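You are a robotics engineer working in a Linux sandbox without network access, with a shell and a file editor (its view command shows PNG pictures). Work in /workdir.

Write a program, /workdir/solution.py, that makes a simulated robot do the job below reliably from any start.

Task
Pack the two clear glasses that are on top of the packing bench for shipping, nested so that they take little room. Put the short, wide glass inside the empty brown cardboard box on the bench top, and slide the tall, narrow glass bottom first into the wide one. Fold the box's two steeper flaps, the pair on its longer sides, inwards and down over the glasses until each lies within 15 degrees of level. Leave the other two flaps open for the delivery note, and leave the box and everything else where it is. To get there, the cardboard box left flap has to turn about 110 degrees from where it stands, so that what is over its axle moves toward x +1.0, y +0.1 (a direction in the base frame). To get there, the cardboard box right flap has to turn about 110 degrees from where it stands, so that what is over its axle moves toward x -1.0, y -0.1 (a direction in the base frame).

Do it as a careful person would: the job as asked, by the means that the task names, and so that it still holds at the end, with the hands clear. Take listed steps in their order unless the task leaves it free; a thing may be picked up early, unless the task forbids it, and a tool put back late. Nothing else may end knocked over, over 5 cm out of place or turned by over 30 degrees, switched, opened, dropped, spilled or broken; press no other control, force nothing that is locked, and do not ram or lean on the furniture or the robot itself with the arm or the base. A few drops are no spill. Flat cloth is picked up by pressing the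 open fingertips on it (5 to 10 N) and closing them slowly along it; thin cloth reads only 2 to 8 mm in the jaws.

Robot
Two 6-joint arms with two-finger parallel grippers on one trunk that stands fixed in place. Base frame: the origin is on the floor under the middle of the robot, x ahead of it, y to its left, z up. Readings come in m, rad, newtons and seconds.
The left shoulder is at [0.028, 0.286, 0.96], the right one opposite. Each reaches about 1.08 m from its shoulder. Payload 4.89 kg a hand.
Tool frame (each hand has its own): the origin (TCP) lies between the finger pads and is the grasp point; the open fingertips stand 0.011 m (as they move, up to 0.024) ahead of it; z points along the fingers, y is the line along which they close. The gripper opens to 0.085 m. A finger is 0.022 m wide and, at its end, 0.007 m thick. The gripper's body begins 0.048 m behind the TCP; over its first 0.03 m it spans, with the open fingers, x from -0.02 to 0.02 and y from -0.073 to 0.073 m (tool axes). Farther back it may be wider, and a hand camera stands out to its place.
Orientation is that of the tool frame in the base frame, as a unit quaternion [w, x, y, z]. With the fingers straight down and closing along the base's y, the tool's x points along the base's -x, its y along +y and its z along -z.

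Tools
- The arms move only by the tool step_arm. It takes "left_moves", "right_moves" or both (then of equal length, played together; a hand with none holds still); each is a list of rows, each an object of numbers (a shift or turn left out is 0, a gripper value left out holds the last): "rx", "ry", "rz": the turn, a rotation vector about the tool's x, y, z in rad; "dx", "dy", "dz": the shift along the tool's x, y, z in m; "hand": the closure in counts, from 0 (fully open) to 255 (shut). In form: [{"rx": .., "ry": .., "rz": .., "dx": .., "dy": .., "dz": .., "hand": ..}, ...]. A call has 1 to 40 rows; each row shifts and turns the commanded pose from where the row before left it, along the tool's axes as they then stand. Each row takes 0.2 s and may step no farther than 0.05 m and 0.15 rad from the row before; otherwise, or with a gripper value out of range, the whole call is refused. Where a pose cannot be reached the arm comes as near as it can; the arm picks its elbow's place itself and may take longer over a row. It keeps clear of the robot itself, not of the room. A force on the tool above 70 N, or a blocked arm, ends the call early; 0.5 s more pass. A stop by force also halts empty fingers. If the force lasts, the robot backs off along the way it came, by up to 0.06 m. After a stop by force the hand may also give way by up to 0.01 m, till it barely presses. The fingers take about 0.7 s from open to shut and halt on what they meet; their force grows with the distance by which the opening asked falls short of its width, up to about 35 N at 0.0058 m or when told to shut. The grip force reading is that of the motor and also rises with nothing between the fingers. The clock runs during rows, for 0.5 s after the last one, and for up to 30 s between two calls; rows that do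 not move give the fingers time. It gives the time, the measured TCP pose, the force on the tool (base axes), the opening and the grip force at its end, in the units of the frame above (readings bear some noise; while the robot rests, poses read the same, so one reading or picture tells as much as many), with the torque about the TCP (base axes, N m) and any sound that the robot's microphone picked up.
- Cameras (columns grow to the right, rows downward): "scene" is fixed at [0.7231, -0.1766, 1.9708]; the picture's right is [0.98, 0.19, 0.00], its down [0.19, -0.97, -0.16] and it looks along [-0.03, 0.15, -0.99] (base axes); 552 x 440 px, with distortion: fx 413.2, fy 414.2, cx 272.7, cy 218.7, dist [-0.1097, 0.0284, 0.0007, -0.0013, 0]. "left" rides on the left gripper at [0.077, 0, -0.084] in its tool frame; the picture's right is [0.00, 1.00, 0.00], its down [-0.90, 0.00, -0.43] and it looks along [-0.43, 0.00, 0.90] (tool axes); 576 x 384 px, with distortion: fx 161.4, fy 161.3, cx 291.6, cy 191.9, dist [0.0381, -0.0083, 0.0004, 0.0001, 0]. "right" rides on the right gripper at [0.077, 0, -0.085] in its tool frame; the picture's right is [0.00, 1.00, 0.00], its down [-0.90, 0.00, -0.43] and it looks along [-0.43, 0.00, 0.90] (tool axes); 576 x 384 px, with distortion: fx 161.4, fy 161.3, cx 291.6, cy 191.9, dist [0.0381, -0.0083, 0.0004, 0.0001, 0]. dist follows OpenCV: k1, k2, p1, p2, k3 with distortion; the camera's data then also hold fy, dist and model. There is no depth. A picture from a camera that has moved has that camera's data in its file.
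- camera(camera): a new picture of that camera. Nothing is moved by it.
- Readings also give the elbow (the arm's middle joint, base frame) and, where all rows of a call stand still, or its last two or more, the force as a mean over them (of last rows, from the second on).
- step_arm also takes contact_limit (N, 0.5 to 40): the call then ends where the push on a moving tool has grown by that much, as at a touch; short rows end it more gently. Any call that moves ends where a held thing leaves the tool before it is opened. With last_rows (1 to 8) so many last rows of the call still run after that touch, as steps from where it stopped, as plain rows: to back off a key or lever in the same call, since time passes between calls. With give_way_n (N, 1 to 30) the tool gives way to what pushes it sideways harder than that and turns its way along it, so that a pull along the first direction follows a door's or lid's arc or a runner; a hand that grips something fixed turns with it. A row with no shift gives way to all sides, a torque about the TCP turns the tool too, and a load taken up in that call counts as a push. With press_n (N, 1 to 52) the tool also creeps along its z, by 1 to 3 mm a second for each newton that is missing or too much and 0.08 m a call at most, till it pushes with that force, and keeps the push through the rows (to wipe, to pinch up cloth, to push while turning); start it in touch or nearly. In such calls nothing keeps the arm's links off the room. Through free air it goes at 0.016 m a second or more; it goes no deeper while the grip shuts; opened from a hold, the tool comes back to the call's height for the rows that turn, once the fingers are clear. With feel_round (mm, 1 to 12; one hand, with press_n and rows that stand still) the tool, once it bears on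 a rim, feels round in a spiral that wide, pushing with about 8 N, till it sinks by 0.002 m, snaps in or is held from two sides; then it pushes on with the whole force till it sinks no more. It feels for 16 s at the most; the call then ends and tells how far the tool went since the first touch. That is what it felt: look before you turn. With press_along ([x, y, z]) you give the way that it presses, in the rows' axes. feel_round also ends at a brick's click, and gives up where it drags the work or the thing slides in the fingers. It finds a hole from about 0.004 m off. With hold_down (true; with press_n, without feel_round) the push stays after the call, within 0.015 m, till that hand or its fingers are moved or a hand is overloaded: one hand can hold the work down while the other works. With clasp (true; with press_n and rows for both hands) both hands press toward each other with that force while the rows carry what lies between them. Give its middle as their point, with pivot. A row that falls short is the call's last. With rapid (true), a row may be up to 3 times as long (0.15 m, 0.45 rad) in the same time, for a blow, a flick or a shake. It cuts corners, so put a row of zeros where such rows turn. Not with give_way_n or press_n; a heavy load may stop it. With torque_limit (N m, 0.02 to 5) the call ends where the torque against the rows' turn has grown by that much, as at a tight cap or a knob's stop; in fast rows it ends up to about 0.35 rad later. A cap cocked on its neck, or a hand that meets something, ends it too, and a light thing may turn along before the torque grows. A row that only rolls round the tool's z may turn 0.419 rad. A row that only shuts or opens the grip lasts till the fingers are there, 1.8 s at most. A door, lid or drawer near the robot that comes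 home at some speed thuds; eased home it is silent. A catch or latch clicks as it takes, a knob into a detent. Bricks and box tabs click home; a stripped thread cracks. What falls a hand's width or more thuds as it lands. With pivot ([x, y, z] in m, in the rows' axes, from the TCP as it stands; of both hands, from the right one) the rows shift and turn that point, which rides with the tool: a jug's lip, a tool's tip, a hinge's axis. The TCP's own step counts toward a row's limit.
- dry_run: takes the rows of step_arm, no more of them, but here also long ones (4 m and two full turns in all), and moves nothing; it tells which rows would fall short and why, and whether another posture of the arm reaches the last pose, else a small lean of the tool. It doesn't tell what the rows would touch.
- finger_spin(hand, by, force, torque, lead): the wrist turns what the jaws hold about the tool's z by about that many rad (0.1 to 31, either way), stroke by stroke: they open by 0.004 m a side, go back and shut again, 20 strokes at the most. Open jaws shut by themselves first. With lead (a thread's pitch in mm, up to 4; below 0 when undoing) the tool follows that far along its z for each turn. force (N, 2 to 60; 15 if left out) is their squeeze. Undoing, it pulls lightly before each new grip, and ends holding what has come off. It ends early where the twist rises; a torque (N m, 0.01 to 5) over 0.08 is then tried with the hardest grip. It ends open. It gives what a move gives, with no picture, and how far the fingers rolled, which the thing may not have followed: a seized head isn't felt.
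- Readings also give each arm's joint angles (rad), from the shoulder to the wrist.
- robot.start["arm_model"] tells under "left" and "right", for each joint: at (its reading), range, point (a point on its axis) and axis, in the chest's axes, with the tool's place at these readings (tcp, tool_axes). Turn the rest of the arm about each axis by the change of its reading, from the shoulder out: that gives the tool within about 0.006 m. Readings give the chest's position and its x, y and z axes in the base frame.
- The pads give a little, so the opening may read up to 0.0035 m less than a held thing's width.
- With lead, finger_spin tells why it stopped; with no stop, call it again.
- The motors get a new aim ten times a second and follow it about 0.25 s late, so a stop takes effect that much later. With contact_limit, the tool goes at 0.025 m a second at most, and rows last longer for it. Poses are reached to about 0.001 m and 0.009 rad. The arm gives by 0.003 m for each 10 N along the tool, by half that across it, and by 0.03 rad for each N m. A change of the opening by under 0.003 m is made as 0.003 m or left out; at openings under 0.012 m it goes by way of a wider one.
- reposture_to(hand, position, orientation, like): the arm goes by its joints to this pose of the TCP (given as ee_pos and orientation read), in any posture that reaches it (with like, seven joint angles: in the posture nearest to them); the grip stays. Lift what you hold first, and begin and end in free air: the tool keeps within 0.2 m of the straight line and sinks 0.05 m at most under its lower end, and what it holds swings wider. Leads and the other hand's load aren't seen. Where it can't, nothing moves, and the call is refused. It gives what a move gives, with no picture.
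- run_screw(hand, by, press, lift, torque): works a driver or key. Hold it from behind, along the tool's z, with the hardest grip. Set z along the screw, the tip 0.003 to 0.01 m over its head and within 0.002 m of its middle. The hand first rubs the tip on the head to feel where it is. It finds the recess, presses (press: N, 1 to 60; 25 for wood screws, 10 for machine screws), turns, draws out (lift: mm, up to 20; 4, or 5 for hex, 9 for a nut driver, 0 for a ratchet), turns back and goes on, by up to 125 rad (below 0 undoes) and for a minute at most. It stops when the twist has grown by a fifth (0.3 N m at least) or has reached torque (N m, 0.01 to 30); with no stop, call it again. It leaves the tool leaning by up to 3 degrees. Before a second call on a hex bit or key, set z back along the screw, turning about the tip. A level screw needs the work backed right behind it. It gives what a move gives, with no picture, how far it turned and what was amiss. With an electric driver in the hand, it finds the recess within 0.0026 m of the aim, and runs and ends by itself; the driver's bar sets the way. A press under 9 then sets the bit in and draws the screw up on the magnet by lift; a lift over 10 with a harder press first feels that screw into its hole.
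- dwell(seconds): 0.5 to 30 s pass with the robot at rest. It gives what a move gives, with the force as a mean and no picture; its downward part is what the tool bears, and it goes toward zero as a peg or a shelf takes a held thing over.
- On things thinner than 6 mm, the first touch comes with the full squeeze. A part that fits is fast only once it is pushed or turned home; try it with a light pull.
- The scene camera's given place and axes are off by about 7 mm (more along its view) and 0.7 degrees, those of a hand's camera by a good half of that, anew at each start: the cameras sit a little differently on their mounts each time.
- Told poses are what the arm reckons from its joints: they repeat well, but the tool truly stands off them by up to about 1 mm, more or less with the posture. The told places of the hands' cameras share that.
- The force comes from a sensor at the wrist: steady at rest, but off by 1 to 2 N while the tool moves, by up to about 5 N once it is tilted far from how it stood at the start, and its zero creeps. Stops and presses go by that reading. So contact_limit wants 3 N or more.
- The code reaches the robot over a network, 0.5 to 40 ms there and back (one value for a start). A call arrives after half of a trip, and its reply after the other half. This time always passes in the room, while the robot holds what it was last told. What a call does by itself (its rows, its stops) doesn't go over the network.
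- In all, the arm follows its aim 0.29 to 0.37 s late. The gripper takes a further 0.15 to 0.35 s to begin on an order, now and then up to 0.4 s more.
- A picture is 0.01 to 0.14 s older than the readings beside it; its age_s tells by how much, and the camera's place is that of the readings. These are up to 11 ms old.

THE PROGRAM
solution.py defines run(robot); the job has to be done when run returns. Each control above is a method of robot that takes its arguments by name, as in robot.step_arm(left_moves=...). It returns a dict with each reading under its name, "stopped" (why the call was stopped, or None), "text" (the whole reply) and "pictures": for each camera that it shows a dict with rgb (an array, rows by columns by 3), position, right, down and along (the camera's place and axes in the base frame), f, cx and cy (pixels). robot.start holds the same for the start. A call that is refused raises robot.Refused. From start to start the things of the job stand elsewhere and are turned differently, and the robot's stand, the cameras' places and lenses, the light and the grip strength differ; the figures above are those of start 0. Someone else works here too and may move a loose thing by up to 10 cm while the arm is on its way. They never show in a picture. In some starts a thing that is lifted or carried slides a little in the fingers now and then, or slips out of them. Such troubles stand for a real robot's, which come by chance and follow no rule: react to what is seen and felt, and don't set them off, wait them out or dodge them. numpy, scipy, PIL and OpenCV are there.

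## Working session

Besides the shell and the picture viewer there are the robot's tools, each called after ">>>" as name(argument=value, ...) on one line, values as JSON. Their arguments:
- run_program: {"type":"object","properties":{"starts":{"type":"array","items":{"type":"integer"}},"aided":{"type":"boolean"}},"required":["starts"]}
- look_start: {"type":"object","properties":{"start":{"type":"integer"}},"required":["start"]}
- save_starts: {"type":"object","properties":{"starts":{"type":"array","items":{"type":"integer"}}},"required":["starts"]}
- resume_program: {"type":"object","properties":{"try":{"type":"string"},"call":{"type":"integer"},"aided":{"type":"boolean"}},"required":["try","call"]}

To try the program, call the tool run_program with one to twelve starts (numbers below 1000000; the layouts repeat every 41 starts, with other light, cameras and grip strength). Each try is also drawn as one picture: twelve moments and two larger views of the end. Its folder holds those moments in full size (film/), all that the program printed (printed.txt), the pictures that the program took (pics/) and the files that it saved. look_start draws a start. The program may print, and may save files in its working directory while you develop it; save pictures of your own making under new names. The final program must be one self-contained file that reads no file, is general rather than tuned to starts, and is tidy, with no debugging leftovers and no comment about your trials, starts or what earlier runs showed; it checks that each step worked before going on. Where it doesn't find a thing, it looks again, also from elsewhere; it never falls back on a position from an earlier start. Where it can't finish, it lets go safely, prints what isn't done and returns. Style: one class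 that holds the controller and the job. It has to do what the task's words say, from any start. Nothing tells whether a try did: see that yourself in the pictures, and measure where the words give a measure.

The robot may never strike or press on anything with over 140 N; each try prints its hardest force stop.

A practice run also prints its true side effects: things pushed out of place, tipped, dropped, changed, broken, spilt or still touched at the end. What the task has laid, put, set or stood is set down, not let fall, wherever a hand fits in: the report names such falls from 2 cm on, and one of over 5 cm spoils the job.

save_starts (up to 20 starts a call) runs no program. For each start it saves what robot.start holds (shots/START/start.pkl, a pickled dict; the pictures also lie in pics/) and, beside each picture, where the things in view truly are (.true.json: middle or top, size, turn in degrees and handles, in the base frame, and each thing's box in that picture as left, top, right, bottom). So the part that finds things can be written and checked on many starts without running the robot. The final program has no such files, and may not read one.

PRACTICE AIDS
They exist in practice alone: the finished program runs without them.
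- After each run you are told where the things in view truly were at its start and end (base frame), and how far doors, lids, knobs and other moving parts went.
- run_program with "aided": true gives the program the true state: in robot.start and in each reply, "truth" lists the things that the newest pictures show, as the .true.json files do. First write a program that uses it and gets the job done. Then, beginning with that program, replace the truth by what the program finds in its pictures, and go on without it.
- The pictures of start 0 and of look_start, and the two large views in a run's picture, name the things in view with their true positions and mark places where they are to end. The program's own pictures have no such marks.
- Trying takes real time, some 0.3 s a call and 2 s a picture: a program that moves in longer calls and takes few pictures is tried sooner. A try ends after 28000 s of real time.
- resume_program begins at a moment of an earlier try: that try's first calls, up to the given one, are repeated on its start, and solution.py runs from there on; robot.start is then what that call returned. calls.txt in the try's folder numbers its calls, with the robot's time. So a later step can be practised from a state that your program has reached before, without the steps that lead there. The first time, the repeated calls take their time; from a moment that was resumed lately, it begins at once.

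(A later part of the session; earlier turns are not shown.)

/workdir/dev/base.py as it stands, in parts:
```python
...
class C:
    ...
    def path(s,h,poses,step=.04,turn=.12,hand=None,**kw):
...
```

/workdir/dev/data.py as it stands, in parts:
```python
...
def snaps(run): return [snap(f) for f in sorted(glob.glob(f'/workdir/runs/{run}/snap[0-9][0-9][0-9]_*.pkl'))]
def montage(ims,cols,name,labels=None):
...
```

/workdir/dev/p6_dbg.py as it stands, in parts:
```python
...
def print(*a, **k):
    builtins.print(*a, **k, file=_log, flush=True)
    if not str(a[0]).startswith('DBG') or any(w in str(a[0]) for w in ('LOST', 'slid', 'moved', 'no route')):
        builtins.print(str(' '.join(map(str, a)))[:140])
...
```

```bash
cd /workdir/dev; cat p4_see.py
```

```text
    # ---------------------------------------------------------------- pictures

    @staticmethod
    def contours(shade):
        """A picture's edges and its thin dark lines, as vectors at twice their normal's angle."""
        def slope(image, sigma, x, y):
            return ndimage.gaussian_filter(image, (sigma, sigma, 0), (y, x, 0), mode="nearest")

        x, y = slope(shade, 1.0, 1, 0), slope(shade, 1.0, 0, 1)
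        tensor = cv2.GaussianBlur(vec(x * x - y * y, 2 * x * y, x * x + y * y).mean(2), (0, 0), 0.7)
        contrast = np.sqrt(tensor[..., 2:]) + 1e-6
        edges = tensor[..., :2] / (contrast * (contrast + 0.02))

        grey = shade.mean(-1, keepdims=True)
        x, y, xx, yy, xy = (slope(grey, 1.2, *order)
                            for order in ((1, 0), (0, 1), (2, 0), (0, 2), (1, 1)))
        spread = np.hypot(xx - yy, 2 * xy) + 1e-9
        depth = np.maximum(xx + yy + spread - np.hypot(x, y), 0) / 2
        return edges, np.dstack([xx - yy, 2 * xy]) * depth / ((depth + 0.012) * spread)

    def view(self, camera, picture):
        """A picture made ready for fitting outlines to it, from the camera's corrected place."""
        shade = np.log(picture["rgb"].astype(np.float32) + 12)
        lens = tuple(map(float, (picture["f"], picture["fy"], picture["cx"], picture["cy"],
                                 *picture["dist"][:4])))
        view = View(camera, CAMERA_PLACE, CAMERA_AXES, lens, shade, *self.contours(shade))
        if camera == "scene":
            return view._replace(position=picture["position"] + self.scene_shift,
                                 axes=vec(picture["right"], picture["down"], picture["along"]))
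        if self.gap(camera) > OPEN_GAP - 0.001:
            self.calibrate(view)
        position, axes = self.measured_pose(camera)
        return view._replace(position=position + axes @ self.mount[camera], axes=axes @ CAMERA_AXES)

    def look(self, camera):
        return self.view(camera, self.robot.camera(camera=camera)["pictures"][camera])

    @staticmethod
    def project(view, points):
        local = (points - view.position).astype(np.float32) @ view.axes.astype(np.float32)
        depth = np.maximum(local[..., 2], 1e-3)
        x, y = local[..., 0] / depth, local[..., 1] / depth
        fx, fy, cx, cy, k1, k2, p1, p2 = view.lens
        square = np.minimum(x * x + y * y, 5)
        gain = 1 + square * (k1 + k2 * square) + 2 * (p1 * y + p2 * x).clip(-0.01, 0.01)
        return fx * (x * gain + p2 * square) + cx, fy * (y * gain + p1 * square) + cy

    def match(self, view, field, curves):
        """How well a contour in the picture runs along each segment of the curves (-1 to 1)."""
        x, y = self.project(view, curves)
        dx, dy = np.diff(x), np.diff(y)
        middles = vec(x[..., 1:] - dx / 2, y[..., 1:] - dy / 2).reshape(len(curves), -1, 2)
        found = cv2.remap(field, middles, None, cv2.INTER_LINEAR).reshape(*dx.shape, 2)
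        return ((found[..., 0] * (dy * dy - dx * dx) - 2 * found[..., 1] * dx * dy)
                / (dx * dx + dy * dy + 1e-6))

    def fit(self, score, field, blur, candidates, spread):
        """The best candidate and its score: sifted on the blurred field, refined on the sharp."""
        soft = cv2.GaussianBlur(field, (0, 0), blur)
        scores = np.concatenate([score(soft, candidates[first:first + 4000])
                                 for first in range(0, len(candidates), 4000)])
        best, cost = self.search(lambda trials: -score(field, trials),
                                 candidates[np.argsort(-scores)[:30]], spread, count=120)
        return best, -cost

    def calibrate(self, view):
        """Find where a hand's camera sits on its mount from the outlines of the open pads."""
        x, y, back, tip = 0.0108, 0.0427, -0.027, 0.0086
        side = np.array([(x, y + 0.006, back), (x, y, back), (x, y, tip), (-x, y, tip),
                         (-x, y, back)])
        front = np.array([(x, y, tip), (x, y + 0.006, tip), (x, y + 0.006, back)])
        edges = np.concatenate([np.linspace(line[:-1], line[1:], 9, axis=1) for line in (side, front)])
        edges = np.concatenate([edges, edges * [1, -1, 1]])

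        def score(field, shifts):
            return self.match(view, field, edges - shifts[:, None, None]).mean((1, 2))

        self.pad_edges[view.camera].append(view.edges)
        shift, _ = self.fit(score, np.mean(self.pad_edges[view.camera], 0), 1.5,
                            grid(*[np.linspace(-0.014, 0.014, 21)] * 3), 0.001)
        self.mount[view.camera] = CAMERA_PLACE + shift

    def visible(self, view, points, boards):
        """Which points are in the picture, behind none of the boards and neither of the arms."""
        x, y = self.project(view, points)
        height, width = view.shade.shape[:2]
        shown = (x > 1) & (x < width - 2) & (y > 1) & (y < height - 2)
        rays = points - view.position
        lengths = np.linalg.norm(rays, axis=-1)
        for corner, corner_a, corner_b in boards[:, [0, 1, 3]]:
            a, b = corner_a - corner, corner_b - corner
            share = (corner - view.position) @ np.cross(a, b) / (rays @ np.cross(a, b) + 1e-12)
            hit = view.position + share[..., None] * rays - corner
            shown &= ~((share > 0) & ((1 - share) * lengths > 0.008)
                       & (np.abs(hit @ a / (a @ a) - 0.5) < 0.5) & (np.abs(hit @ b / (b @ b) - 0.5) < 0.5))
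        for hand in HANDS:
            joints = self.inverse(hand, *self.aim[hand])[0]
            centres, radii = self.arm_balls(hand, joints, self.tool_balls(self.gap(hand)))
            centres = centres - view.position
            along = unit(rays) @ centres.T
            shown &= ~((along > 0.04) & (along < lengths[..., None])
                       & (dot(centres, centres) - along ** 2 < radii ** 2)).any(-1)
        return shown

    # ---------------------------------------------------------------- seeing the box

    @staticmethod
    def board(out, hinge, half_width, angle, length):
        """Corners, in the box's axes, of a board that leans outward by an angle from a hinge."""
        along = half_width * np.cross(UP, out)
        tip = hinge + length * (np.sin(angle) * out + np.cos(angle) * UP)
        return np.array([hinge - along, tip - along, tip + along, hinge + along])

    def flap_board(self, side, angle):
        out = vec(side, 0, 0)
        return self.board(out, HALF_U * out + BOX_TOP * UP, FLAP_HALF_WIDTH, angle, FLAP_LENGTH)

    def boards(self):
        """The steep flaps, the shallow flaps and the four walls."""
        shallow = [self.board(out, HALF_V * out + (BOX_TOP + 0.004) * UP, HALF_U - 0.0015, SHALLOW,
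                              FLAP_LENGTH) for out in vec(0, SIDES, 0)]
        walls = [self.board(out, reach * out + BOX_TOP * UP, width, np.pi, BOX_TOP - BENCH_TOP)
                 for outs, reach, width in ((vec(SIDES, 0, 0), HALF_U, HALF_V),
                                            (vec(0, SIDES, 0), HALF_V, HALF_U)) for out in outs]
        return np.array([self.flap_board(side, self.flaps[side]) for side in SIDES] + shallow + walls)

    @staticmethod
    def outlines(boards, steps):
        """Points along each board's edges; the hinge comes last."""
        return np.linspace(boards, np.roll(boards, -1, -2), steps + 1, axis=-2)

    @staticmethod
    def middles(curves):
        return (curves[..., 1:, :] + curves[..., :-1, :]) / 2

    def placed(self, boxes, points):
        """Points given in the box's axes, in the base frame for each pose of the box."""
        across, along = self.box_axes(boxes)
        axes = np.stack(np.broadcast_arrays(across, along, UP), -2)
        moved = points.reshape(-1, 3) @ axes + (boxes * [1, 1, 0])[..., None, :]
        return moved.reshape(*boxes.shape[:-1], *points.shape)

    def find_box(self, view, middle, span):
        """The pose of the box, within a span of the middle, that fits its flaps' outlines best."""
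        edges = self.outlines(self.boards()[:4], 4)
        steps = (np.arange(-reach, reach, 0.0125) for reach in span)
        poses = middle + grid(*steps, np.radians(np.arange(-90, 90, 5)))

        def score(field, boxes):
            return self.match(view, field, self.placed(boxes, edges)).mean((1, 2, 3))

        blur = 0.0042 * view.lens[0] / max(view.position[2] - BOX_TOP, 0.1)
        return self.fit(score, view.edges, blur, poses, np.array([0.008, 0.008, 0.05]))[0]

    def fit_box(self, view, guess):
        """A pose of the box refined by all its edges in view, or None if they don't bear it out."""
        boards = self.boards()
        edges = self.outlines(boards, 8)
        edges = np.concatenate([*edges[:4], *edges[4:6, :3], edges[6:, 1]])
        shown = self.visible(view, self.placed(guess, self.middles(edges)), self.placed(guess, boards))
        if shown.sum() < 64:
            return None

        def score(field, boxes):
            return self.match(view, field, self.placed(boxes, edges))[:, shown].mean(-1)

        near = grid(*[np.linspace(-0.028, 0.028, 15)] * 2, np.linspace(-0.06, 0.06, 5))
        box, value = self.fit(score, view.edges, 1.5, guess + near, np.array([0.003, 0.003, 0.02]))
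        print('DBG    box', view.camera, shown.sum(), round(value, 2), box.round(4))
        return box if value > BOX_SEEN else None

    def flap_angle(self, side, views):
        """The angle at which a steep flap shows its outline and, within it, plain cardboard."""
        angles = np.radians(np.arange(-93, 66, 1.0))
        boards = self.placed(self.box, np.array([self.flap_board(side, angle) for angle in angles]))
        edges = self.outlines(boards, 10)[:, :3]
        shares = grid(np.linspace(0.1, 0.9, 13), np.linspace(0.1, 0.9, 7))
        face = boards[:, :1] + shares @ (boards[:, [1, 3]] - boards[:, :1])
        others = np.delete(self.placed(self.box, self.boards()), SIDES.index(side), 0)
        outline, outline_count, marks, face_count = 0, 10, 0, 1
        for view, shown, bare in ((view, self.visible(view, self.middles(edges), others),
                                   self.visible(view, face, others)) for view in views):
            soft = cv2.GaussianBlur(view.edges, (0, 0), 1.2)
            outline += (self.match(view, soft, edges) * shown).sum((1, 2))
            shade, contrast = (cv2.remap(image, *self.project(view, face), cv2.INTER_LINEAR) for image
                               in (view.shade.mean(-1), np.linalg.norm(view.edges, axis=-1)))
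            usual = (shade * bare).sum(1) / np.maximum(bare.sum(1), 1)
            marks += ((np.abs(shade - usual[:, None]) + contrast) * bare).sum(1)
            outline_count += shown.sum((1, 2))
            face_count += bare.sum(1)
        return angles[(outline / outline_count - marks / face_count).argmax()]

    # ---------------------------------------------------------------- seeing the glasses

    @staticmethod
    def ring(radius, height, steps=48):
        angles = np.linspace(0, 2 * np.pi, steps + 1)
        return vec(radius * np.cos(angles), radius * np.sin(angles), height)

    def in_box(self, points):
        u, v, _ = self.box_coordinates(points)
        return (np.abs(u) < HALF_U) & (np.abs(v) < HALF_V)

    def standing(self, glass, places):
        """The glass's foot points at these places: on the bench, in the box, or nested."""
        feet = vec(places[..., 0], places[..., 1], BENCH_TOP)
        feet[..., 2] = np.where(self.in_box(feet), BOX_FLOOR, BENCH_TOP)
        if glass is TALL and WIDE in self.feet:
            nested = np.linalg.norm((feet - self.feet[WIDE])[..., :2], axis=-1) < WIDE.radius
            feet[..., 2] += NESTED_RISE * (nested & self.in_box(feet))
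        return feet

    def find_glass(self, view, glass, middle, span):
        """The foot point, within a span of the middle, whose rim fits best, and its score.

        A rim is mostly a dark line against the bench, and mostly an edge in the dim box.
        """
        rim = self.ring(glass.rim, glass.height)
        pixel = np.linalg.norm(middle + glass.height * UP - view.position) / view.lens[0]
        steps = (np.arange(-reach, reach, min(1.6 * pixel, 0.004)) for reach in span)
        feet = self.standing(glass, middle[:2] + grid(*steps))
        for other, foot in self.feet.items():
            if other is not glass and not self.in_box(foot):
                feet = feet[np.linalg.norm(feet - foot, axis=-1) > other.radius]
        if len(feet) == 0:
            return middle, 0

        def score(field, trials):
            rims, share = trials[:, None] + rim, np.where(self.in_box(trials), 0.7, 0.3)
            return (share * self.match(view, field[..., :2], rims).mean(-1)
                    + (1 - share) * self.match(view, field[..., 2:], rims).mean(-1))

        foot, value = self.fit(score, np.dstack([view.edges, view.lines]), 0.7, feet,
                               np.array([pixel, pixel, 0]))
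        print('DBG    glass', view.camera, glass.name[:5], span[0], round(value, 2), foot.round(4))
        return foot, value

    def fit_held(self, view):
        """The held glass in its hand's view: x and z of its rim's middle, and its tilt.

        The last such pose stands unless another fits clearly better.
        """
        view = view._replace(position=self.mount[view.camera], axes=CAMERA_AXES)
        glass, tilt, foot = self.held
        rings = np.array([self.ring(glass.rim, 0), self.ring(*glass.heel) - glass.height * UP])

        def score(field, poses):
            x, z, lean = poses.T[..., None, None]
            across, aside, up = np.moveaxis(rings, -1, 0)
            points = vec(x + across * np.cos(lean) + up * np.sin(lean), aside,
                         z + across * np.sin(lean) - up * np.cos(lean))
            return (self.match(view, field[..., :2], points).mean(-1) @ [0.4, 0.2]
                    + 0.4 * self.match(view, field[..., 2:], points[:, 0]).mean(-1)
                    - 1.5 * (poses[:, 2] - tilt) ** 2)

        x, _, z = foot + glass.height * self.upright(tilt)
        near = grid(np.arange(-0.012, 0.0121, 0.0015), np.arange(-0.009, 0.027, 0.0015),
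                    np.radians(np.arange(-12, 13, 3)))
        field = np.dstack([view.edges, view.lines])
        pose, value = self.fit(score, field, 0.7, [x, z, tilt] + near, np.array([0.001, 0.001, 0.03]))
        print('DBG    held', round(value, 2), ((pose - [x, z, tilt]) * [1e3, 1e3, 57.3]).round(1), self.held_pose is not None and (value - score(field, self.held_pose[None])[0]).round(2))
        if self.held_pose is None or value > max(GLASS_SEEN, score(field, self.held_pose[None])[0] + 0.14):
            return pose
        return self.held_pose

    def map_bench(self, scene):
        """Note the spots where the bench is bare for a glass's width and more all round."""
        x, y = (np.arange(middle - reach, middle + reach, 0.01)
                for middle, reach in zip(BENCH_MIDDLE, BENCH_SPAN))
        cells = vec(x[:, None], y, BENCH_TOP)
        colour = cv2.remap(cv2.GaussianBlur(scene.shade, (0, 0), 1), *self.project(scene, cells),
                           cv2.INTER_LINEAR)
        shown = self.visible(scene, cells, self.placed(self.box, self.boards())) & ~self.in_box(cells)
        to_glass = np.min([np.linalg.norm(cells - foot, axis=-1) for foot in self.feet.values()], 0)
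        colour -= np.median(colour[to_glass < 0.09], 0)
        brightness = colour.mean(-1)
        tint = np.linalg.norm(colour - brightness[..., None], axis=-1)
        bare = shown & (tint < 0.09) & (brightness > -0.7) & (brightness < 0.4) | (to_glass < 0.065)
        roomy = ndimage.distance_transform_edt(np.pad(bare, 1))[1:-1, 1:-1] > 5.5
        self.spots = np.vstack([cells[::3, ::3][roomy[::3, ::3]], *self.feet.values()])

    # ---------------------------------------------------------------- keeping track

    def tour(self):
        """Views of the bench from one place after another, the scene camera's first."""
        for hand in HANDS:
            self.park(hand)
        yield self.look("scene")
        for hand, x, y, heading in VANTAGES:
            self.make_way(hand)
            middle = BENCH_MIDDLE if self.box is None else self.box
            joints, spare = self.inverse(hand, vec(middle[0] + x, middle[1] + y, VANTAGE_HEIGHT),
                                         self.tool_axes(heading, VANTAGE_TILT))
            if self.joint_margin(joints, spare) > 0 and self.travel(hand, joints):
                yield self.look(hand)

    def locate_box(self):
        """Find the box, measure it with a hand's camera, and correct the scene camera by that."""
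        in_scene = None
        for view in self.tour():
            box = None if self.box is None else self.fit_box(view, self.box)
            if box is None:
                box = self.fit_box(view, self.find_box(view, BENCH_MIDDLE * [1, 1, 0], BENCH_SPAN))
            if box is None:
                continue
            self.box = box
            if view.camera == "scene":
                in_scene = box
                continue
            if in_scene is not None and np.linalg.norm((box - in_scene)[:2]) < 0.04:
                self.scene_shift = (box - in_scene) * [1, 1, 0]
            return
        raise RuntimeError("the box can't be seen")

    def locate_glasses(self):
        """Find the glasses whose places aren't known, the plainer one first."""
        views = []
        for view in self.tour():
            views.append(view)
            while len(self.feet) < len(GLASSES):
                found = {glass: self.find_glass(view, glass, BENCH_MIDDLE, BENCH_SPAN)
                         for glass in GLASSES if glass not in self.feet}
                glass = max(found, key=lambda each: found[each][1])
                if found[glass][1] < GLASS_FOUND:
                    break
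                self.feet[glass] = found[glass][0]
            if len(self.feet) == len(GLASSES):
                if self.spots is None:
                    self.map_bench(views[0])
                return
        raise RuntimeError("a glass can't be seen")

    def box_drift(self, box):
        """How far a corner of the box moves, at most, if the box is taken to be here instead."""
        return np.linalg.norm((box - self.box)[:2]) + 0.16 * abs(box[2] - self.box[2])

    def track_box(self, near, scene):
        """Refine the box's pose, or find it again if it was moved; True if it changed much."""
        for sought in (False, True):
            guess = self.find_box(scene, self.box, (0.12, 0.12)) if sought else self.box
            for view in (near, scene):
                box = self.fit_box(view, guess)
                if box is None:
                    continue
                drift = self.box_drift(box)
                if drift > 0.018:
                    print('DBG box moved', self.box, box)
                    for glass in [each for each, foot in self.feet.items() if self.in_box(foot)]:
                        self.forget(glass)
                elif view is scene:
                    return False
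                self.box = box
                return drift > 0.005
        return False

    def track_glass(self, glass, near, scene):
        """Check a standing glass, and seek it if its place is empty; True if it is elsewhere."""
        known = self.feet[glass]
        rim, boards = known + self.ring(glass.rim, glass.height), self.placed(self.box, self.boards())
        looks = [(view, 0.02, GLASS_SEEN) for view in (near, scene)
                 if self.visible(view, rim, boards).mean() > 0.6]
        if looks:
            looks += [(view, 0.12, GLASS_FOUND) for view in (scene, near)]
        for view, span, wanted in looks:
            foot, score = self.find_glass(view, glass, known, (span, span))
            if score < wanted:
                continue
            elsewhere = np.linalg.norm((foot - known)[:2]) > (0.01 if view is near else 0.014)
            if elsewhere or (view is near and glass not in self.measured):
                if elsewhere: print('DBG glass moved', glass.name, view.camera, known.round(3), foot.round(3))  # DBG
                self.feet[glass] = foot
                self.measured.discard(glass)
            return elsewhere
        return False

    def track_held(self, view):
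        """Follow the held glass if it has slid or turned in the fingers; True if it has."""
        pose = self.fit_held(view)
        (x, z, turn), self.held_pose = pose - self.held_pose, pose
        glass, tilt, foot = self.held
        top = foot + glass.height * self.upright(tilt) + [x, 0, z]
        self.held = Grip(glass, tilt + turn, top - glass.height * self.upright(tilt + turn))
        if x: print('DBG slid', glass.name, np.round([x * 1e3, z * 1e3, turn * 57.3], 1))  # DBG
        return np.linalg.norm(self.held.foot - foot) > 0.003

    def glance(self, hand):
        """Check on everything by a hand's camera and the scene's; True if plans are out of date."""
        near, scene = self.look(hand), self.look("scene")
        changes = [self.track_box(near, scene)]
        if not self.is_nested():
            changes += [self.track_glass(glass, near, scene) for glass in list(self.feet)]
        if self.held is not None:
            changes.append(self.track_held(near))
        return any(changes)

    def measure(self, hand, glass):
        """Measure a glass from just above it; False if it isn't about where it should be."""
        known = self.feet[glass]
        foot, score = self.find_glass(self.look(hand), glass, known, (0.02, 0.02))
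        if score > GLASS_SEEN:
            self.feet[glass] = foot
            self.measured.add(glass)
            return np.linalg.norm(foot - known) < 0.012
        self.rise(hand, 0.06)
        if not self.track_glass(glass, self.look(hand), self.look("scene")):
            print('DBG LOST sight', glass.name)
            self.forget(glass)
        return False

    def forget(self, glass):
        self.feet.pop(glass, None)
        self.measured.discard(glass)
```

```bash
cd /workdir; ls; ls runs | tail -30; cat dev/data.py; cat dev/offl.py; cat dev/q1.py; cat dev/ex1.py
```

```text
__pycache__
chk.py
dev
pics
runs
shots
solution.py
start0
view
005_start8
005_start9
006_start16
006_start17
006_start18
006_start19
006_start41
006_start44
006_start45
006_start48
006_start50
006_start52
006_start56
006_start60
007_start42
007_start43
007_start47
007_start49
008_start1
008_start3
009_start0
009_start12
009_start15
009_start17
009_start2
009_start5
009_start7
009_start9
010_start0
011_start17
import pickle,glob,cv2,numpy as np,json,os
def snap(f):
    d=pickle.load(open(f,'rb')); d['pic']['rgb']=cv2.imdecode(d['pic']['rgb'],1); d['file']=f
    for k in ('position','right','down','along'): d['pic'][k]=np.array(d['pic'][k],float)
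    d['T']={t['name']:t for t in (d['truth'] or [])}
    return d
def snaps(run): return [snap(f) for f in sorted(glob.glob(f'/workdir/runs/{run}/snap[0-9][0-9][0-9]_*.pkl'))]
def montage(ims,cols,name,labels=None):
    h=max(i.shape[0] for i in ims); w=max(i.shape[1] for i in ims)
    rows=(len(ims)+cols-1)//cols; M=np.zeros((rows*h,cols*w,3),np.uint8)
    for k,i in enumerate(ims):
        i=np.ascontiguousarray(i if i.ndim==3 else np.dstack([i]*3)).astype(np.uint8)
        if labels: cv2.putText(i,str(labels[k]),(3,13),0,.45,(0,255,255),1)
        M[k//cols*h:k//cols*h+i.shape[0],k%cols*w:k%cols*w+i.shape[1]]=i
    cv2.imwrite(f'/workdir/view/{name}.png',M[...,::-1])
import pickle,json,time,sys,types
import numpy as np
def load(parts=('p1_head','p2_kin'),extra=''):
    src=''.join(open(f'/workdir/dev/{p}.py').read() for p in parts)+extra
    m=types.ModuleType('m'); exec(compile(src,'sol','exec'),m.__dict__); return m
MP='''    def measured_pose(self, hand):
        w, x, y, z = self.state[hand + "_orientation"]
        return np.array(self.state[hand + "_ee_pos"]), Rotation.from_quat([x, y, z, w]).as_matrix()
'''
def truth(s):
    T={}
    for c in ['scene','left','right']:
        for t in json.load(open(f'/workdir/shots/{s}/pics/000_{c}.true.json'))['things']: T.setdefault(t['name'],t)
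    return T
def packer(m,s,settruth=True):
    r=types.SimpleNamespace(start=pickle.load(open(f'/workdir/shots/{s}/start.pkl','rb')))
    g=m.GlassPacker(r); T=truth(s)
    if settruth:
        b=T['cardboard box']; g.box=np.array([*b['centre'][:2],np.radians(b['yaw'])])
        g.feet={m.WIDE:np.array([*T['tea glass']['centre'][:2],.82]),m.TALL:np.array([*T['drinking glass']['centre'][:2],.82])}
    return g
from data import *
import sys
r=sys.argv[1]; S=snaps(r)
idx=[int(a) for a in sys.argv[2:]]
def crop(s):
    im=s['pic']['rgb']
    return im[40:340,130:450] if s['name']!='scene' else cv2.resize(im,(376,300),interpolation=cv2.INTER_AREA)
montage([crop(S[i-1]) for i in idx],4,'m',[f"{i} {S[i-1]['tag']} {S[i-1]['state']['t']}" for i in idx])
import numpy as np
from scipy.spatial.transform import Rotation
def run(robot):
    st=robot.start; h='left'
    def pose(st):
        w,x,y,z=st[h+'_orientation']; return np.array(st[h+'_ee_pos']),Rotation.from_quat([x,y,z,w]).as_matrix()
    p0,R=pose(st); z0=None
    out=[]
    for k in range(60):
        T={t['name']:t for t in robot.camera(camera=h)['truth']}
        p,R=pose(st); t=T.get('drinking glass')
        if t is None: break
        rel=t['centre'][2]-p[2]; z0=rel if z0 is None else z0
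        out.append(f"{st['t']:.1f}:h{(p[2]-p0[2])*1e3:.0f}/s{(z0-rel)*1e3:.0f}")
        if st[h+'_finger_gap']<.05: break
        d=R.T@([0,0,0.012] if k<22 else [0,0,0] if k<30 else [0,0.012*(1 if k%20<10 else -1),0])
        st=robot.step_arm(left_moves=[dict(dx=d[0],dy=d[1],dz=d[2])])
    print(' '.join(out))
```

View /workdir/start0/pics/000_scene.png

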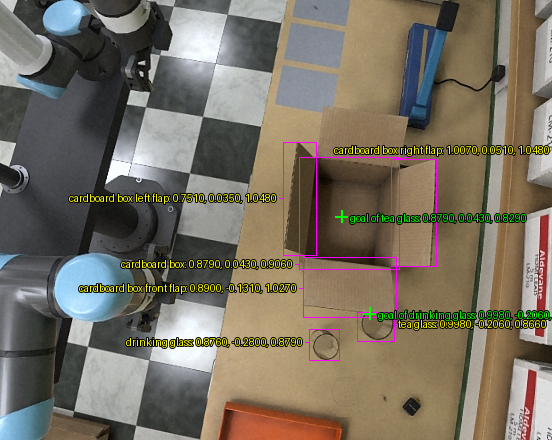

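```bash
cd /workdir/runs; ls 009_start0 | head -40; cat 009_start0/printed.txt; tail -32 009_start0/log.txt | cut -c1-200; cat 010_start0/printed.txt
```

```text
calls.txt
film
film.png
log.txt
pics
printed.txt
snap001_scene.pkl
snap002_right.pkl
snap003_scene.pkl
snap004_right.pkl
snap005_scene.pkl
snap006_right.pkl
snap007_right.pkl
snap008_right.pkl
snap009_scene.pkl
snap010_right.pkl
snap011_scene.pkl
snap012_right.pkl
snap013_left.pkl
snap014_scene.pkl
snap015_left.pkl
snap016_left.pkl
snap017_left.pkl
snap018_scene.pkl
snap019_left.pkl
snap020_scene.pkl
snap021_left.pkl
snap022_scene.pkl
snap023_left.pkl
snap024_right.pkl
snap025_scene.pkl
snap026_right.pkl
snap027_right.pkl
snap028_right.pkl
snap029_scene.pkl
snap030_right.pkl
snap031_scene.pkl
snap032_right.pkl
snap033_left.pkl
snap034_scene.pkl
DBG slid short wide glass [0.7 1.6 1.1]
DBG slid short wide glass [ 1.8 -6.5  2.8]
DBG LOST tall narrow glass [ 0.68848537 -0.22286031  0.99536237]
DBG LOST sight tall narrow glass
Stopped because no hand has room to move the tall narrow glass. Not done: packing the glasses, folding the near flap, folding the far flap, 
DBG    box scene 162 0.56 [0.8784 0.0415 0.0738]
DBG    glass left short 0.02 0.26 [0.8916 0.0665 0.826 ]
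DBG    glass scene short 0.02 0.64 [0.8796 0.0635 0.826 ]
DBG    glass left tall  0.02 0.89 [ 0.6897 -0.2788  0.82  ]
DBG   send left 6 t 160.0 [-0.5 -0.1  1.4] [-0.7  4.5  1. ] [-0.1, 0.0, 0.6] 0.0853  []
DBG   look 35 left measure<approach
DBG    glass left tall  0.02 0.78 [ 0.6889 -0.279   0.82  ]
DBG   send left 2 t 161.2 [ 0.3 -0.9  0.5] [0.7 3.8 3.9] [-0.3, 0.0, 0.5] 0.0853  []
DBG   send left 11 t 164.0 [ 0.1 -0.4  1.5] [0.6 3.  3.1] [-0.1, 0.0, 0.5] 0.0853  []
DBG   look 36 left take<pack
DBG    held 0.63 [-0.6  1.1  1.1] False
DBG   send left 6 t 168.0 [-0.1  0.   0.3] [-1.   3.2 -0.4] [-0.2, 0.1, -1.7] 0.0615  []
DBG  destination 0.024 [ 0.     0.022 -0.155]
DBG  route left clear [35. 17. 17.]
DBG   send left 22 t 170.3 [-146.  -251.6  -92.1] [ -29.8  -63.8 -124.8] [-0.3, -0.7, 0.5] 0.0279 stopped in row 6 (left hand): the held thing left the tool; the commanded pose is now the measured one
DBG LOST tall narrow glass [ 0.68848537 -0.22286031  0.99536237]
DBG   send left 5 t 171.9 [-0.5 -0.1 -0.2] [ 0. -0.  0.] [-0.5, 0.0, 0.0] 0.0  []
DBG   look 37 left measure<note_slip
DBG    glass left tall  0.02 0.14 [ 0.6644 -0.205   0.82  ]
DBG   send left 4 t 175.1 [-0.  -0.5 -0.4] [ 0. -0.  0.] [-0.1, 0.0, 0.6] 0.0853  []
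DBG   look 38 left measure<note_slip
DBG   look 39 scene measure<note_slip
DBG    glass left tall  0.02 0.14 [ 0.6616 -0.2091  0.82  ]
DBG    glass scene tall  0.12 0.28 [ 0.7041 -0.251   0.82  ]
DBG    glass left tall  0.12 0.27 [ 0.6148 -0.3162  0.82  ]
DBG LOST sight tall narrow glass
DBG  route left clear [ 43.2  43.2 115. ]
DBG   send left 27 t 181.9 [-0.4 -0.5  0.5] [-1.9  3.2 -0.8] [0.3, 0.1, 0.0] 0.0853  []
DBG   look 40 scene tour<locate_glasses
DBG    glass scene tall  0.28 0.5 [0.8552 0.0365 0.838 ]
DBG transfer tall narrow glass right tilt 15.0 value 0.0067 pick -0.0012 relay [ 0.66 -0.04  0.82]
Stopped because no hand has room to move the tall narrow glass. Not done: packing the glasses, folding the near flap, folding the far flap, moving the hands clear.
166.0:h0/s0 166.8:h11/s-0 167.7:h23/s-0 168.5:h35/s-0 169.3:h48/s1 170.2:h59/s0 171.0:h72/s1 171.9:h83/s0 173.4:h96/s123
```

```bash
cd /workdir/runs; cat 009_start17/printed.txt; grep -v "DBG   look\|DBG    box\|DBG   send" 009_start17/log.txt | cut -c1-130 | sed -n 1,110p
```

```text
DBG slid short wide glass [-0.2  0.2 -6.3]
DBG slid short wide glass [ 5.1 -0.6 -1.7]
DBG slid tall narrow glass [-2.3 25.9 -0.2]
DBG glass moved short wide glass scene [0.818 0.217 0.826] [0.819 0.202 0.826]
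DBG LOST touch 0.08037702769755284
DBG LOST touch 0.08037702769755284
DBG glass moved short wide glass scene [0.819 0.202 0.826] [0.819 0.22  0.826]
DBG slid tall narrow glass [-0.4  2.4 -3.6]
DBG glass moved short wide glass left [0.818 0.217 0.826] [0.8   0.213 0.826]
DBG LOST touch 0.08013421843320223
DBG LOST touch 0.07993421843320225
DBG glass moved short wide glass scene [0.8   0.214 0.826] [0.819 0.219 0.826]
DBG slid tall narrow glass [-2.7 23.  -1.6]
DBG glass moved short wide glass scene [0.817 0.217 0.826] [0.819 0.201 0.826]
DBG LOST touch 0.08056712516752362
DBG LOST touch 0.08036712516752365
DBG LOST tall narrow glass [0.8065571  0.19378641 1.033277  ]
DBG glass moved tall narrow glass scene [0.807 0.194 0.838] [0.82  0.188 0.838]
Stopped because no hand has room to move the short wide glass. Not done: packing the glasses, folding the near flap, folding the far flap, m
DBG  route right clear [133.1 115.  115. ]
DBG  route left clear [196.9 115.  115. ]
DBG  route right clear [114.9  94.4  94.4]
DBG  route right clear [ 94.1  94.1 115. ]
DBG    glass scene short 0.28 0.64 [0.9729 0.0243 0.82  ]
DBG    glass scene tall  0.28 0.71 [ 0.8386 -0.0012  0.82  ]
DBG    glass scene short 0.28 0.64 [0.9729 0.0243 0.82  ]
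DBG transfer short wide glass right tilt 35.0 value 0.0253 pick 0.0235 relay [ 0.72 -0.01  0.82]
DBG  route right clear [114.9  17.1  17.1]
DBG    glass scene tall  0.02 0.51 [ 8.384e-01 -7.000e-04  8.200e-01]
DBG    glass right short 0.02 0.65 [0.9745 0.024  0.82  ]
DBG    glass right short 0.02 0.85 [0.9741 0.0233 0.82  ]
DBG    held 0.64 [-1.   1.2  1.2] False
DBG  relay spot [ 0.72 -0.01  0.82] [0.0249]
DBG  route right clear [35. 35. 35.]
DBG    glass right tall  0.02 0.75 [ 0.8396 -0.0025  0.82  ]
DBG    held 0.7 [-1.2  1.4 -5.1] 0.37
DBG slid short wide glass [-0.2  0.2 -6.3]
DBG  relay spot [ 0.72 -0.01  0.82] [0.0252]
DBG  route right clear [47.3 35.  35. ]
DBG    glass right tall  0.02 0.75 [ 0.8399 -0.0023  0.82  ]
DBG    held 0.72 [-0.9  0.7 -0.2] 0.01
DBG    glass right tall  0.02 0.85 [ 0.8402 -0.0029  0.82  ]
DBG    held 0.72 [-1.   1.1  1.1] 0.0
DBG  touch at 0.00042903286995676915
DBG    glass right short 0.02 0.74 [ 0.7207 -0.0105  0.82  ]
DBG transfer short wide glass left tilt 15.0 value 0.0242 pick 0.0244 relay None
DBG  route right clear [ 17.7  17.7 115. ]
DBG  route left clear [115.1  17.4  17.4]
DBG    glass left tall  0.02 0.57 [ 0.8392 -0.0033  0.82  ]
DBG    glass left short 0.02 0.8 [ 0.72   -0.0097  0.82  ]
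DBG    glass left short 0.02 0.8 [ 0.7201 -0.0102  0.82  ]
DBG    held 0.56 [1.6 3.3 2.2] False
DBG  destination 0.0242 [ 0.008  0.    -0.167]
DBG  route left clear [34.2 34.2 35. ]
DBG    glass scene tall  0.02 0.72 [ 8.386e-01 -6.000e-04  8.200e-01]
DBG    held 0.61 [2.3 0.7 1.1] 0.08
DBG    glass scene tall  0.02 0.72 [ 8.386e-01 -6.000e-04  8.200e-01]
DBG    held 0.56 [6.7 2.7 0.4] 0.33
DBG slid short wide glass [ 5.1 -0.6 -1.7]
DBG  destination 0.024 [ 0.008  0.    -0.167]
DBG  route left clear [35. 35. 35.]
DBG    glass scene tall  0.02 0.72 [ 8.386e-01 -6.000e-04  8.200e-01]
DBG    held 0.56 [1.6 3.5 2.7] 0.0
DBG    glass scene tall  0.02 0.72 [ 8.386e-01 -6.000e-04  8.200e-01]
DBG    held 0.56 [1.6 3.4 2.2] 0.0
DBG  touch at 0.0038590069563806395
DBG    glass left short 0.02 0.59 [0.8175 0.2173 0.826 ]
DBG transfer tall narrow glass left tilt 5.0 value 0.0176 pick 0.0176 relay None
DBG  route left clear [19.4 19.4 23.9]
DBG    glass left tall  0.02 0.72 [ 0.8412 -0.0026  0.82  ]
DBG    glass scene short 0.02 0.63 [0.8193 0.2196 0.826 ]
DBG    glass left tall  0.02 0.78 [ 0.8403 -0.0028  0.82  ]
DBG    held 0.6 [ 0.3 -0.2  0.4] False
DBG  destination 0.0247 [ 0.008 -0.001 -0.155]
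DBG  route left clear [23.2 17.  17. ]
DBG    glass left short 0.02 0.5 [0.8183 0.2184 0.826 ]
DBG    held 0.62 [-2.1 25.6  0.2] 0.56
DBG slid tall narrow glass [-2.3 25.9 -0.2]
DBG  destination 0.0255 [ 0.009 -0.003 -0.155]
DBG  route left clear [49.2 17.  17. ]
DBG    glass left short 0.02 0.53 [0.8174 0.2187 0.826 ]
DBG    held 0.62 [ 0.3 -0.1  0. ] 0.0
DBG    glass left short 0.02 0.35 [0.8181 0.2175 0.826 ]
DBG    glass scene short 0.12 0.58 [0.8191 0.2016 0.826 ]
DBG glass moved short wide glass scene [0.818 0.217 0.826] [0.819 0.202 0.826]
DBG    held 0.52 [ 0.8 -1.5 -2.1] 0.01
DBG  destination 0.0253 [ 0.024 -0.    -0.155]
DBG  route left clear [17. 17. 17.]
DBG    glass left short 0.02 0.35 [0.8185 0.217  0.826 ]
DBG    glass scene short 0.02 0.57 [0.8191 0.2017 0.826 ]
DBG    held 0.53 [-0.2  0.1  0.1] 0.01
DBG    glass left short 0.02 0.35 [0.8176 0.2195 0.826 ]
DBG    glass scene short 0.02 0.41 [0.8186 0.2002 0.826 ]
DBG    held 0.56 [-0.  -0.3 -0.2] 0.01
DBG  touch at 0.08037702769755284
DBG LOST touch 0.08037702769755284
DBG  destination 0.0253 [ 0.024  0.001 -0.155]
DBG  route left clear [16.9 16.9 17. ]
DBG    glass left short 0.02 0.36 [0.818  0.2188 0.826 ]
DBG    glass scene short 0.02 0.42 [0.8185 0.2002 0.826 ]
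DBG    held 0.54 [-0.1  0.   0.4] 0.01
DBG    glass left short 0.02 0.37 [0.8177 0.2187 0.826 ]
DBG    glass scene short 0.02 0.41 [0.8186 0.2002 0.826 ]
DBG    held 0.55 [ 0.  -0.2  0.1] 0.01
DBG  touch at 0.08037702769755284
DBG LOST touch 0.08037702769755284
DBG  relay spot [ 0.83862423 -0.00119232  0.82      ] [0.0209]
DBG  route left clear [16.7 16.7 25.8]
DBG    glass scene short 0.02 0.64 [0.819  0.2196 0.826 ]
DBG glass moved short wide glass scene [0.819 0.202 0.826] [0.819 0.22  0.826]
DBG    held 0.57 [-0.   1.9 -3.2] 0.13
DBG  relay spot [ 0.83862423 -0.00119232  0.82      ] [0.0209]
DBG  route left clear [60.5 25.8 25.8]
DBG    glass scene short 0.02 0.65 [0.8192 0.2196 0.826 ]
DBG    held 0.59 [-0.1  2.2 -3.2] 0.16
DBG slid tall narrow glass [-0.4  2.4 -3.6]
DBG  relay spot [ 0.81 -0.01  0.82] [0.0245]
DBG  route left clear [72.1 35.  35. ]
DBG    glass scene short 0.02 0.65 [0.8191 0.2196 0.826 ]
DBG    held 0.6 [ 0.3 -0.4  0.1] 0.0
DBG    glass scene short 0.02 0.61 [0.8197 0.2194 0.826 ]
DBG    held 0.61 [ 0.3 -0.5  0.3] 0.0
DBG  touch at 4.96020446427714e-06
DBG    glass left tall  0.02 0.82 [ 0.8104 -0.0102  0.82  ]
DBG transfer short wide glass left tilt 15.0 value 0.0242 pick 0.0245 relay None
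DBG  route left clear [40.5 17.4 17.4]
DBG    glass left short 0.02 0.57 [0.8178 0.2168 0.826 ]
DBG    glass scene tall  0.02 0.72 [ 0.8082 -0.0085  0.82  ]
DBG    glass left short 0.02 0.56 [0.8177 0.2174 0.826 ]
```

```bash
cd /workdir/dev; cat > sl.py <<'E'
from data import *
import glob
from scipy.spatial.transform import Rotation
for r in sorted(glob.glob('/workdir/runs/00[4-7]_*')):
    S=snaps(os.path.basename(r)); out=[]; cur=None
    for s in S:
        if s['name']=='scene': continue
        h=s['name']; st=s['state']; gap=st[h+'_finger_gap']
        g='tea glass' if abs(gap-.079)<.003 else 'drinking glass' if abs(gap-.062)<.004 else None
        if g is None or g not in s['T']: cur=None; continue
        w,x,y,z=st[h+'_orientation']; R=Rotation.from_quat([x,y,z,w]).as_matrix()
        rel=R.T@(np.array(s['T'][g]['centre'])-st[h+'_ee_pos'])
        if cur is None or cur[0]!=(h,g): cur=[(h,g),rel,st['t'],[]]; out.append(cur)
        else: cur[3].append((round(st['t']-cur[2]),int(round((rel-cur[1])[0]*1e3)),int(round((rel-cur[1])[2]*1e3))))
    txt=[f"{c[0][1][:3]}:"+' '.join(f"{t}s({a},{b})" for k,(t,a,b) in enumerate(c[3]) if k==0 or abs(a-c[3][k-1][1])+abs(b-c[3][k-1][2])>1) for c in out if any(abs(a)+abs(b)>3 for _,a,b in c[3])]
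    if txt: print(os.path.basename(r),len(out),' | '.join(txt))
E
python3 sl.py; cat ../runs/011_start17/printed.txt | cut -c1-600; grep -l "slid" ../runs/00[89]*/printed.txt | while read f; do echo $f; grep slid $f; done
```

```text
005_start11 2 dri:7s(0,0) 9s(0,4)
005_start12 2 tea:14s(2,0) 16s(2,-3)
005_start15 2 dri:18s(-1,9) 21s(-4,15)
005_start5 3 tea:19s(3,5) | tea:9s(4,4) 11s(3,7)
005_start8 3 tea:10s(2,2)
006_start41 5 dri:12s(3,3)
006_start50 3 tea:10s(3,1) 11s(2,2)
006_start60 2 tea:16s(5,2)
132.7:h0/s0 133.6:h12/s12 134.5:h24/s13 135.4:h35/s12 136.3:h47/s12 137.2:h60/s12 138.0:h72/s13 138.9:h84/s13 140.0:h95/s12 140.9:h95/s12 141.9:h106/s12 142.8:h106/s12 143.7:h112/s13 144.6:h117/s12 145.5:h123/s13 146.4:h129/s13 147.3:h134/s13 148.2:h139/s13 149.0:h144/s13 149.9:h150/s12 150.8:h155/s12 151.7:h161/s13 152.6:h166/s13 153.5:h166/s13 154.4:h166/s13 155.3:h166/s13 156.2:h166/s13 157.1:h166/s13 158.0:h166/s13 158.9:h166/s13 159.8:h166/s13 160.7:h165/s12 161.6:h165/s13 162.4:h164/s12 163.3:h164/s13 164.2:h163/s12 165.1:h162/s13 166.0:h162/s13 166.9:h161/s12 167.8:h161/s12 168.7:h160/s
../runs/009_start0/printed.txt
DBG slid short wide glass [0.7 1.6 1.1]
DBG slid short wide glass [ 1.8 -6.5  2.8]
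../runs/009_start12/printed.txt
DBG slid tall narrow glass [-1.4  5.1 -1.7]
../runs/009_start15/printed.txt
DBG slid tall narrow glass [ 0.6 -0.1 -3.5]
../runs/009_start17/printed.txt
DBG slid short wide glass [-0.2  0.2 -6.3]
DBG slid short wide glass [ 5.1 -0.6 -1.7]
DBG slid tall narrow glass [-2.3 25.9 -0.2]
DBG slid tall narrow glass [-0.4  2.4 -3.6]
DBG slid tall narrow glass [-2.7 23.  -1.6]
```

```bash
cd /workdir/dev; cat > ex2.py <<'E'
import numpy as np
from scipy.spatial.transform import Rotation
def run(robot):
    st=robot.start; h='left'
    def pose(st):
        w,x,y,z=st[h+'_orientation']; return np.array(st[h+'_ee_pos']),Rotation.from_quat([x,y,z,w]).as_matrix()
    p0,R=pose(st); out=[]; z0=[None]
    def rep(tag):
        T={t['name']:t for t in robot.camera(camera=h)['truth']}
        p,_=pose(st); t=T.get('drinking glass')
        if t is None: out.append('none'); return
        rel=t['centre'][2]-p[2]
        if z0[0] is None: z0[0]=rel
        out.append(f"{tag}{st['t']:.0f}:h{(p[2]-p0[2])*1e3:.0f}/s{(z0[0]-rel)*1e3:.0f}/g{st[h+'_finger_gap']*1e3:.1f}/f{st[h+'_gripper_force']:.0f}")
    def mv(v,n,**k):
        d=R.T@np.array(v)/n
        return robot.step_arm(left_moves=[dict(dx=d[0],dy=d[1],dz=d[2])]*n+[{}],**k)
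    rep('')
    for n in (5,24,5,24):
        st=mv([0,0,.048],n); rep(f'up{n} ')
        st=mv([-.08,0,.03],4); rep('side ')
        st=mv([.08,0,-.03],4); rep('back ')
        st=mv([0,0,-.06],20,contact_limit=4); rep('down ')
        st=robot.step_arm(left_moves=[dict(hand=0)])
        st=mv(p0-pose(st)[0],8)
        st=robot.step_arm(left_moves=[dict(hand=255)]); rep('\nregrip ')
    print(' '.join(out))
E
cp ex2.py ../solution.py
```

```text
(no output)
```

>>> resume_program(try="009_start17", call=67, aided=true)

```text
start 17: the program ran to its end; ended at 202 s after 49 calls; force stops 0; side effects: glass is still touched; picture: runs/012_start17/film.png
truly, at the start (base frame, m): tea glass middle [0.974, 0.023, 0.866], turned -133.0 degrees; cardboard box middle [0.819, 0.226, 0.906], turned 91.0 degrees; drinking glass middle [0.84, -0.004, 0.879], turned -139.0 degrees; cardboard box left flap middle [0.821, 0.098, 1.048], turned to 25.0 degrees (shut -90.0, open 60.0); cardboard box right flap middle [0.817, 0.354, 1.048], turned to 25.0 degrees (shut -90.0, open 60.0); cardboard box back flap middle [0.645, 0.224, 1.027], turned to 60.0 degrees (shut -90.0, open 60.0)
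truly, at the end (base frame, m): tea glass middle [0.817, 0.217, 0.872], turned -86.0 degrees; cardboard box middle [0.819, 0.226, 0.906], turned 91.0 degrees; drinking glass middle [0.841, -0.005, 0.879], turned -139.0 degrees; cardboard box left flap middle [0.821, 0.098, 1.048], turned to 25.0 degrees (shut -90.0, open 60.0); cardboard box right flap middle [0.817, 0.354, 1.048], turned to 25.0 degrees (shut -90.0, open 60.0); brackets drawer middle [0.768, 0.1, 0.719], slid to 0.0 (shut 0.0, open 0.312); cardboard box front flap middle [0.993, 0.228, 1.027], turned to 60.0 degrees (shut -90.0, open 60.0); cardboard box back flap middle [0.645, 0.224, 1.027], turned to 60.0 degrees (shut -90.0, open 60.0)
truly, parts that move: cardboard box left flap turns from -90 (shut) to 60 (open) degrees: 25 at the start, 25 to 25 on the way, 25 at the end; cardboard box right flap turns from -90 (shut) to 60 (open) degrees: 25 at the start, 25 to 25 on the way, 25 at the end; cardboard box back flap turns from -90 (shut) to 60 (open) degrees: 60 at the start, 60 to 60 on the way, 60 at the end; brackets drawer slides from 0 (shut) to 312 (open) mm: 0 at the start, 0 to 0 on the way, 0 at the end; cardboard box front flap turns from -90 (shut) to 60 (open) degrees: 60 at the start, 60 to 60 on the way, 60 at the end
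133:h0/s0/g63.3/f33 up5 135:h48/s-0/g63.3/f32 side 136:h78/s0/g63.3/f32 back 138:h48/s-0/g63.3/f33 down 142:h0/s0/g63.3/f33 
regrip 148:h0/s0/g63.3/f33 up24 154:h48/s-0/g63.3/f32 side 156:h78/s0/g63.3/f33 back 157:h48/s0/g63.3/f33 down 162:h0/s0/g63.3/f33 
regrip 168:h0/s0/g63.3/f33 up5 169:h48/s-0/g63.3/f33 side 171:h77/s0/g63.3/f32 back 173:h47/s0/g63.3/f32 down 177:h0/s0/g63.3/f33 
regrip 183:h0/s0/g63.3/f33 up24 188:h49/s1/g63.3/f33 side 190:h78/s0/g63.3/f32 back 192:h48/s-0/g63.3/f33 down 196:h0/s0/g63.3/f32 
regrip 202:h0/s0/g63.3/f33
```

```bash
cd /workdir/dev; cat > q2.py <<'E'
from data import *
S=snaps('009_start0')
a=S[39]['pic']['rgb']; b=S[37]['pic']['rgb']; c=S[38]['pic']['rgb']
montage([cv2.resize(a[190:410,170:450],None,fx=2,fy=2,interpolation=cv2.INTER_CUBIC),b,S[36]['pic']['rgb'],c],2,'m')
E
python3 q2.py; ls ../runs/010_start0/pics | tail -3
```

```text
123_left.png
125_left.json
125_left.png
```

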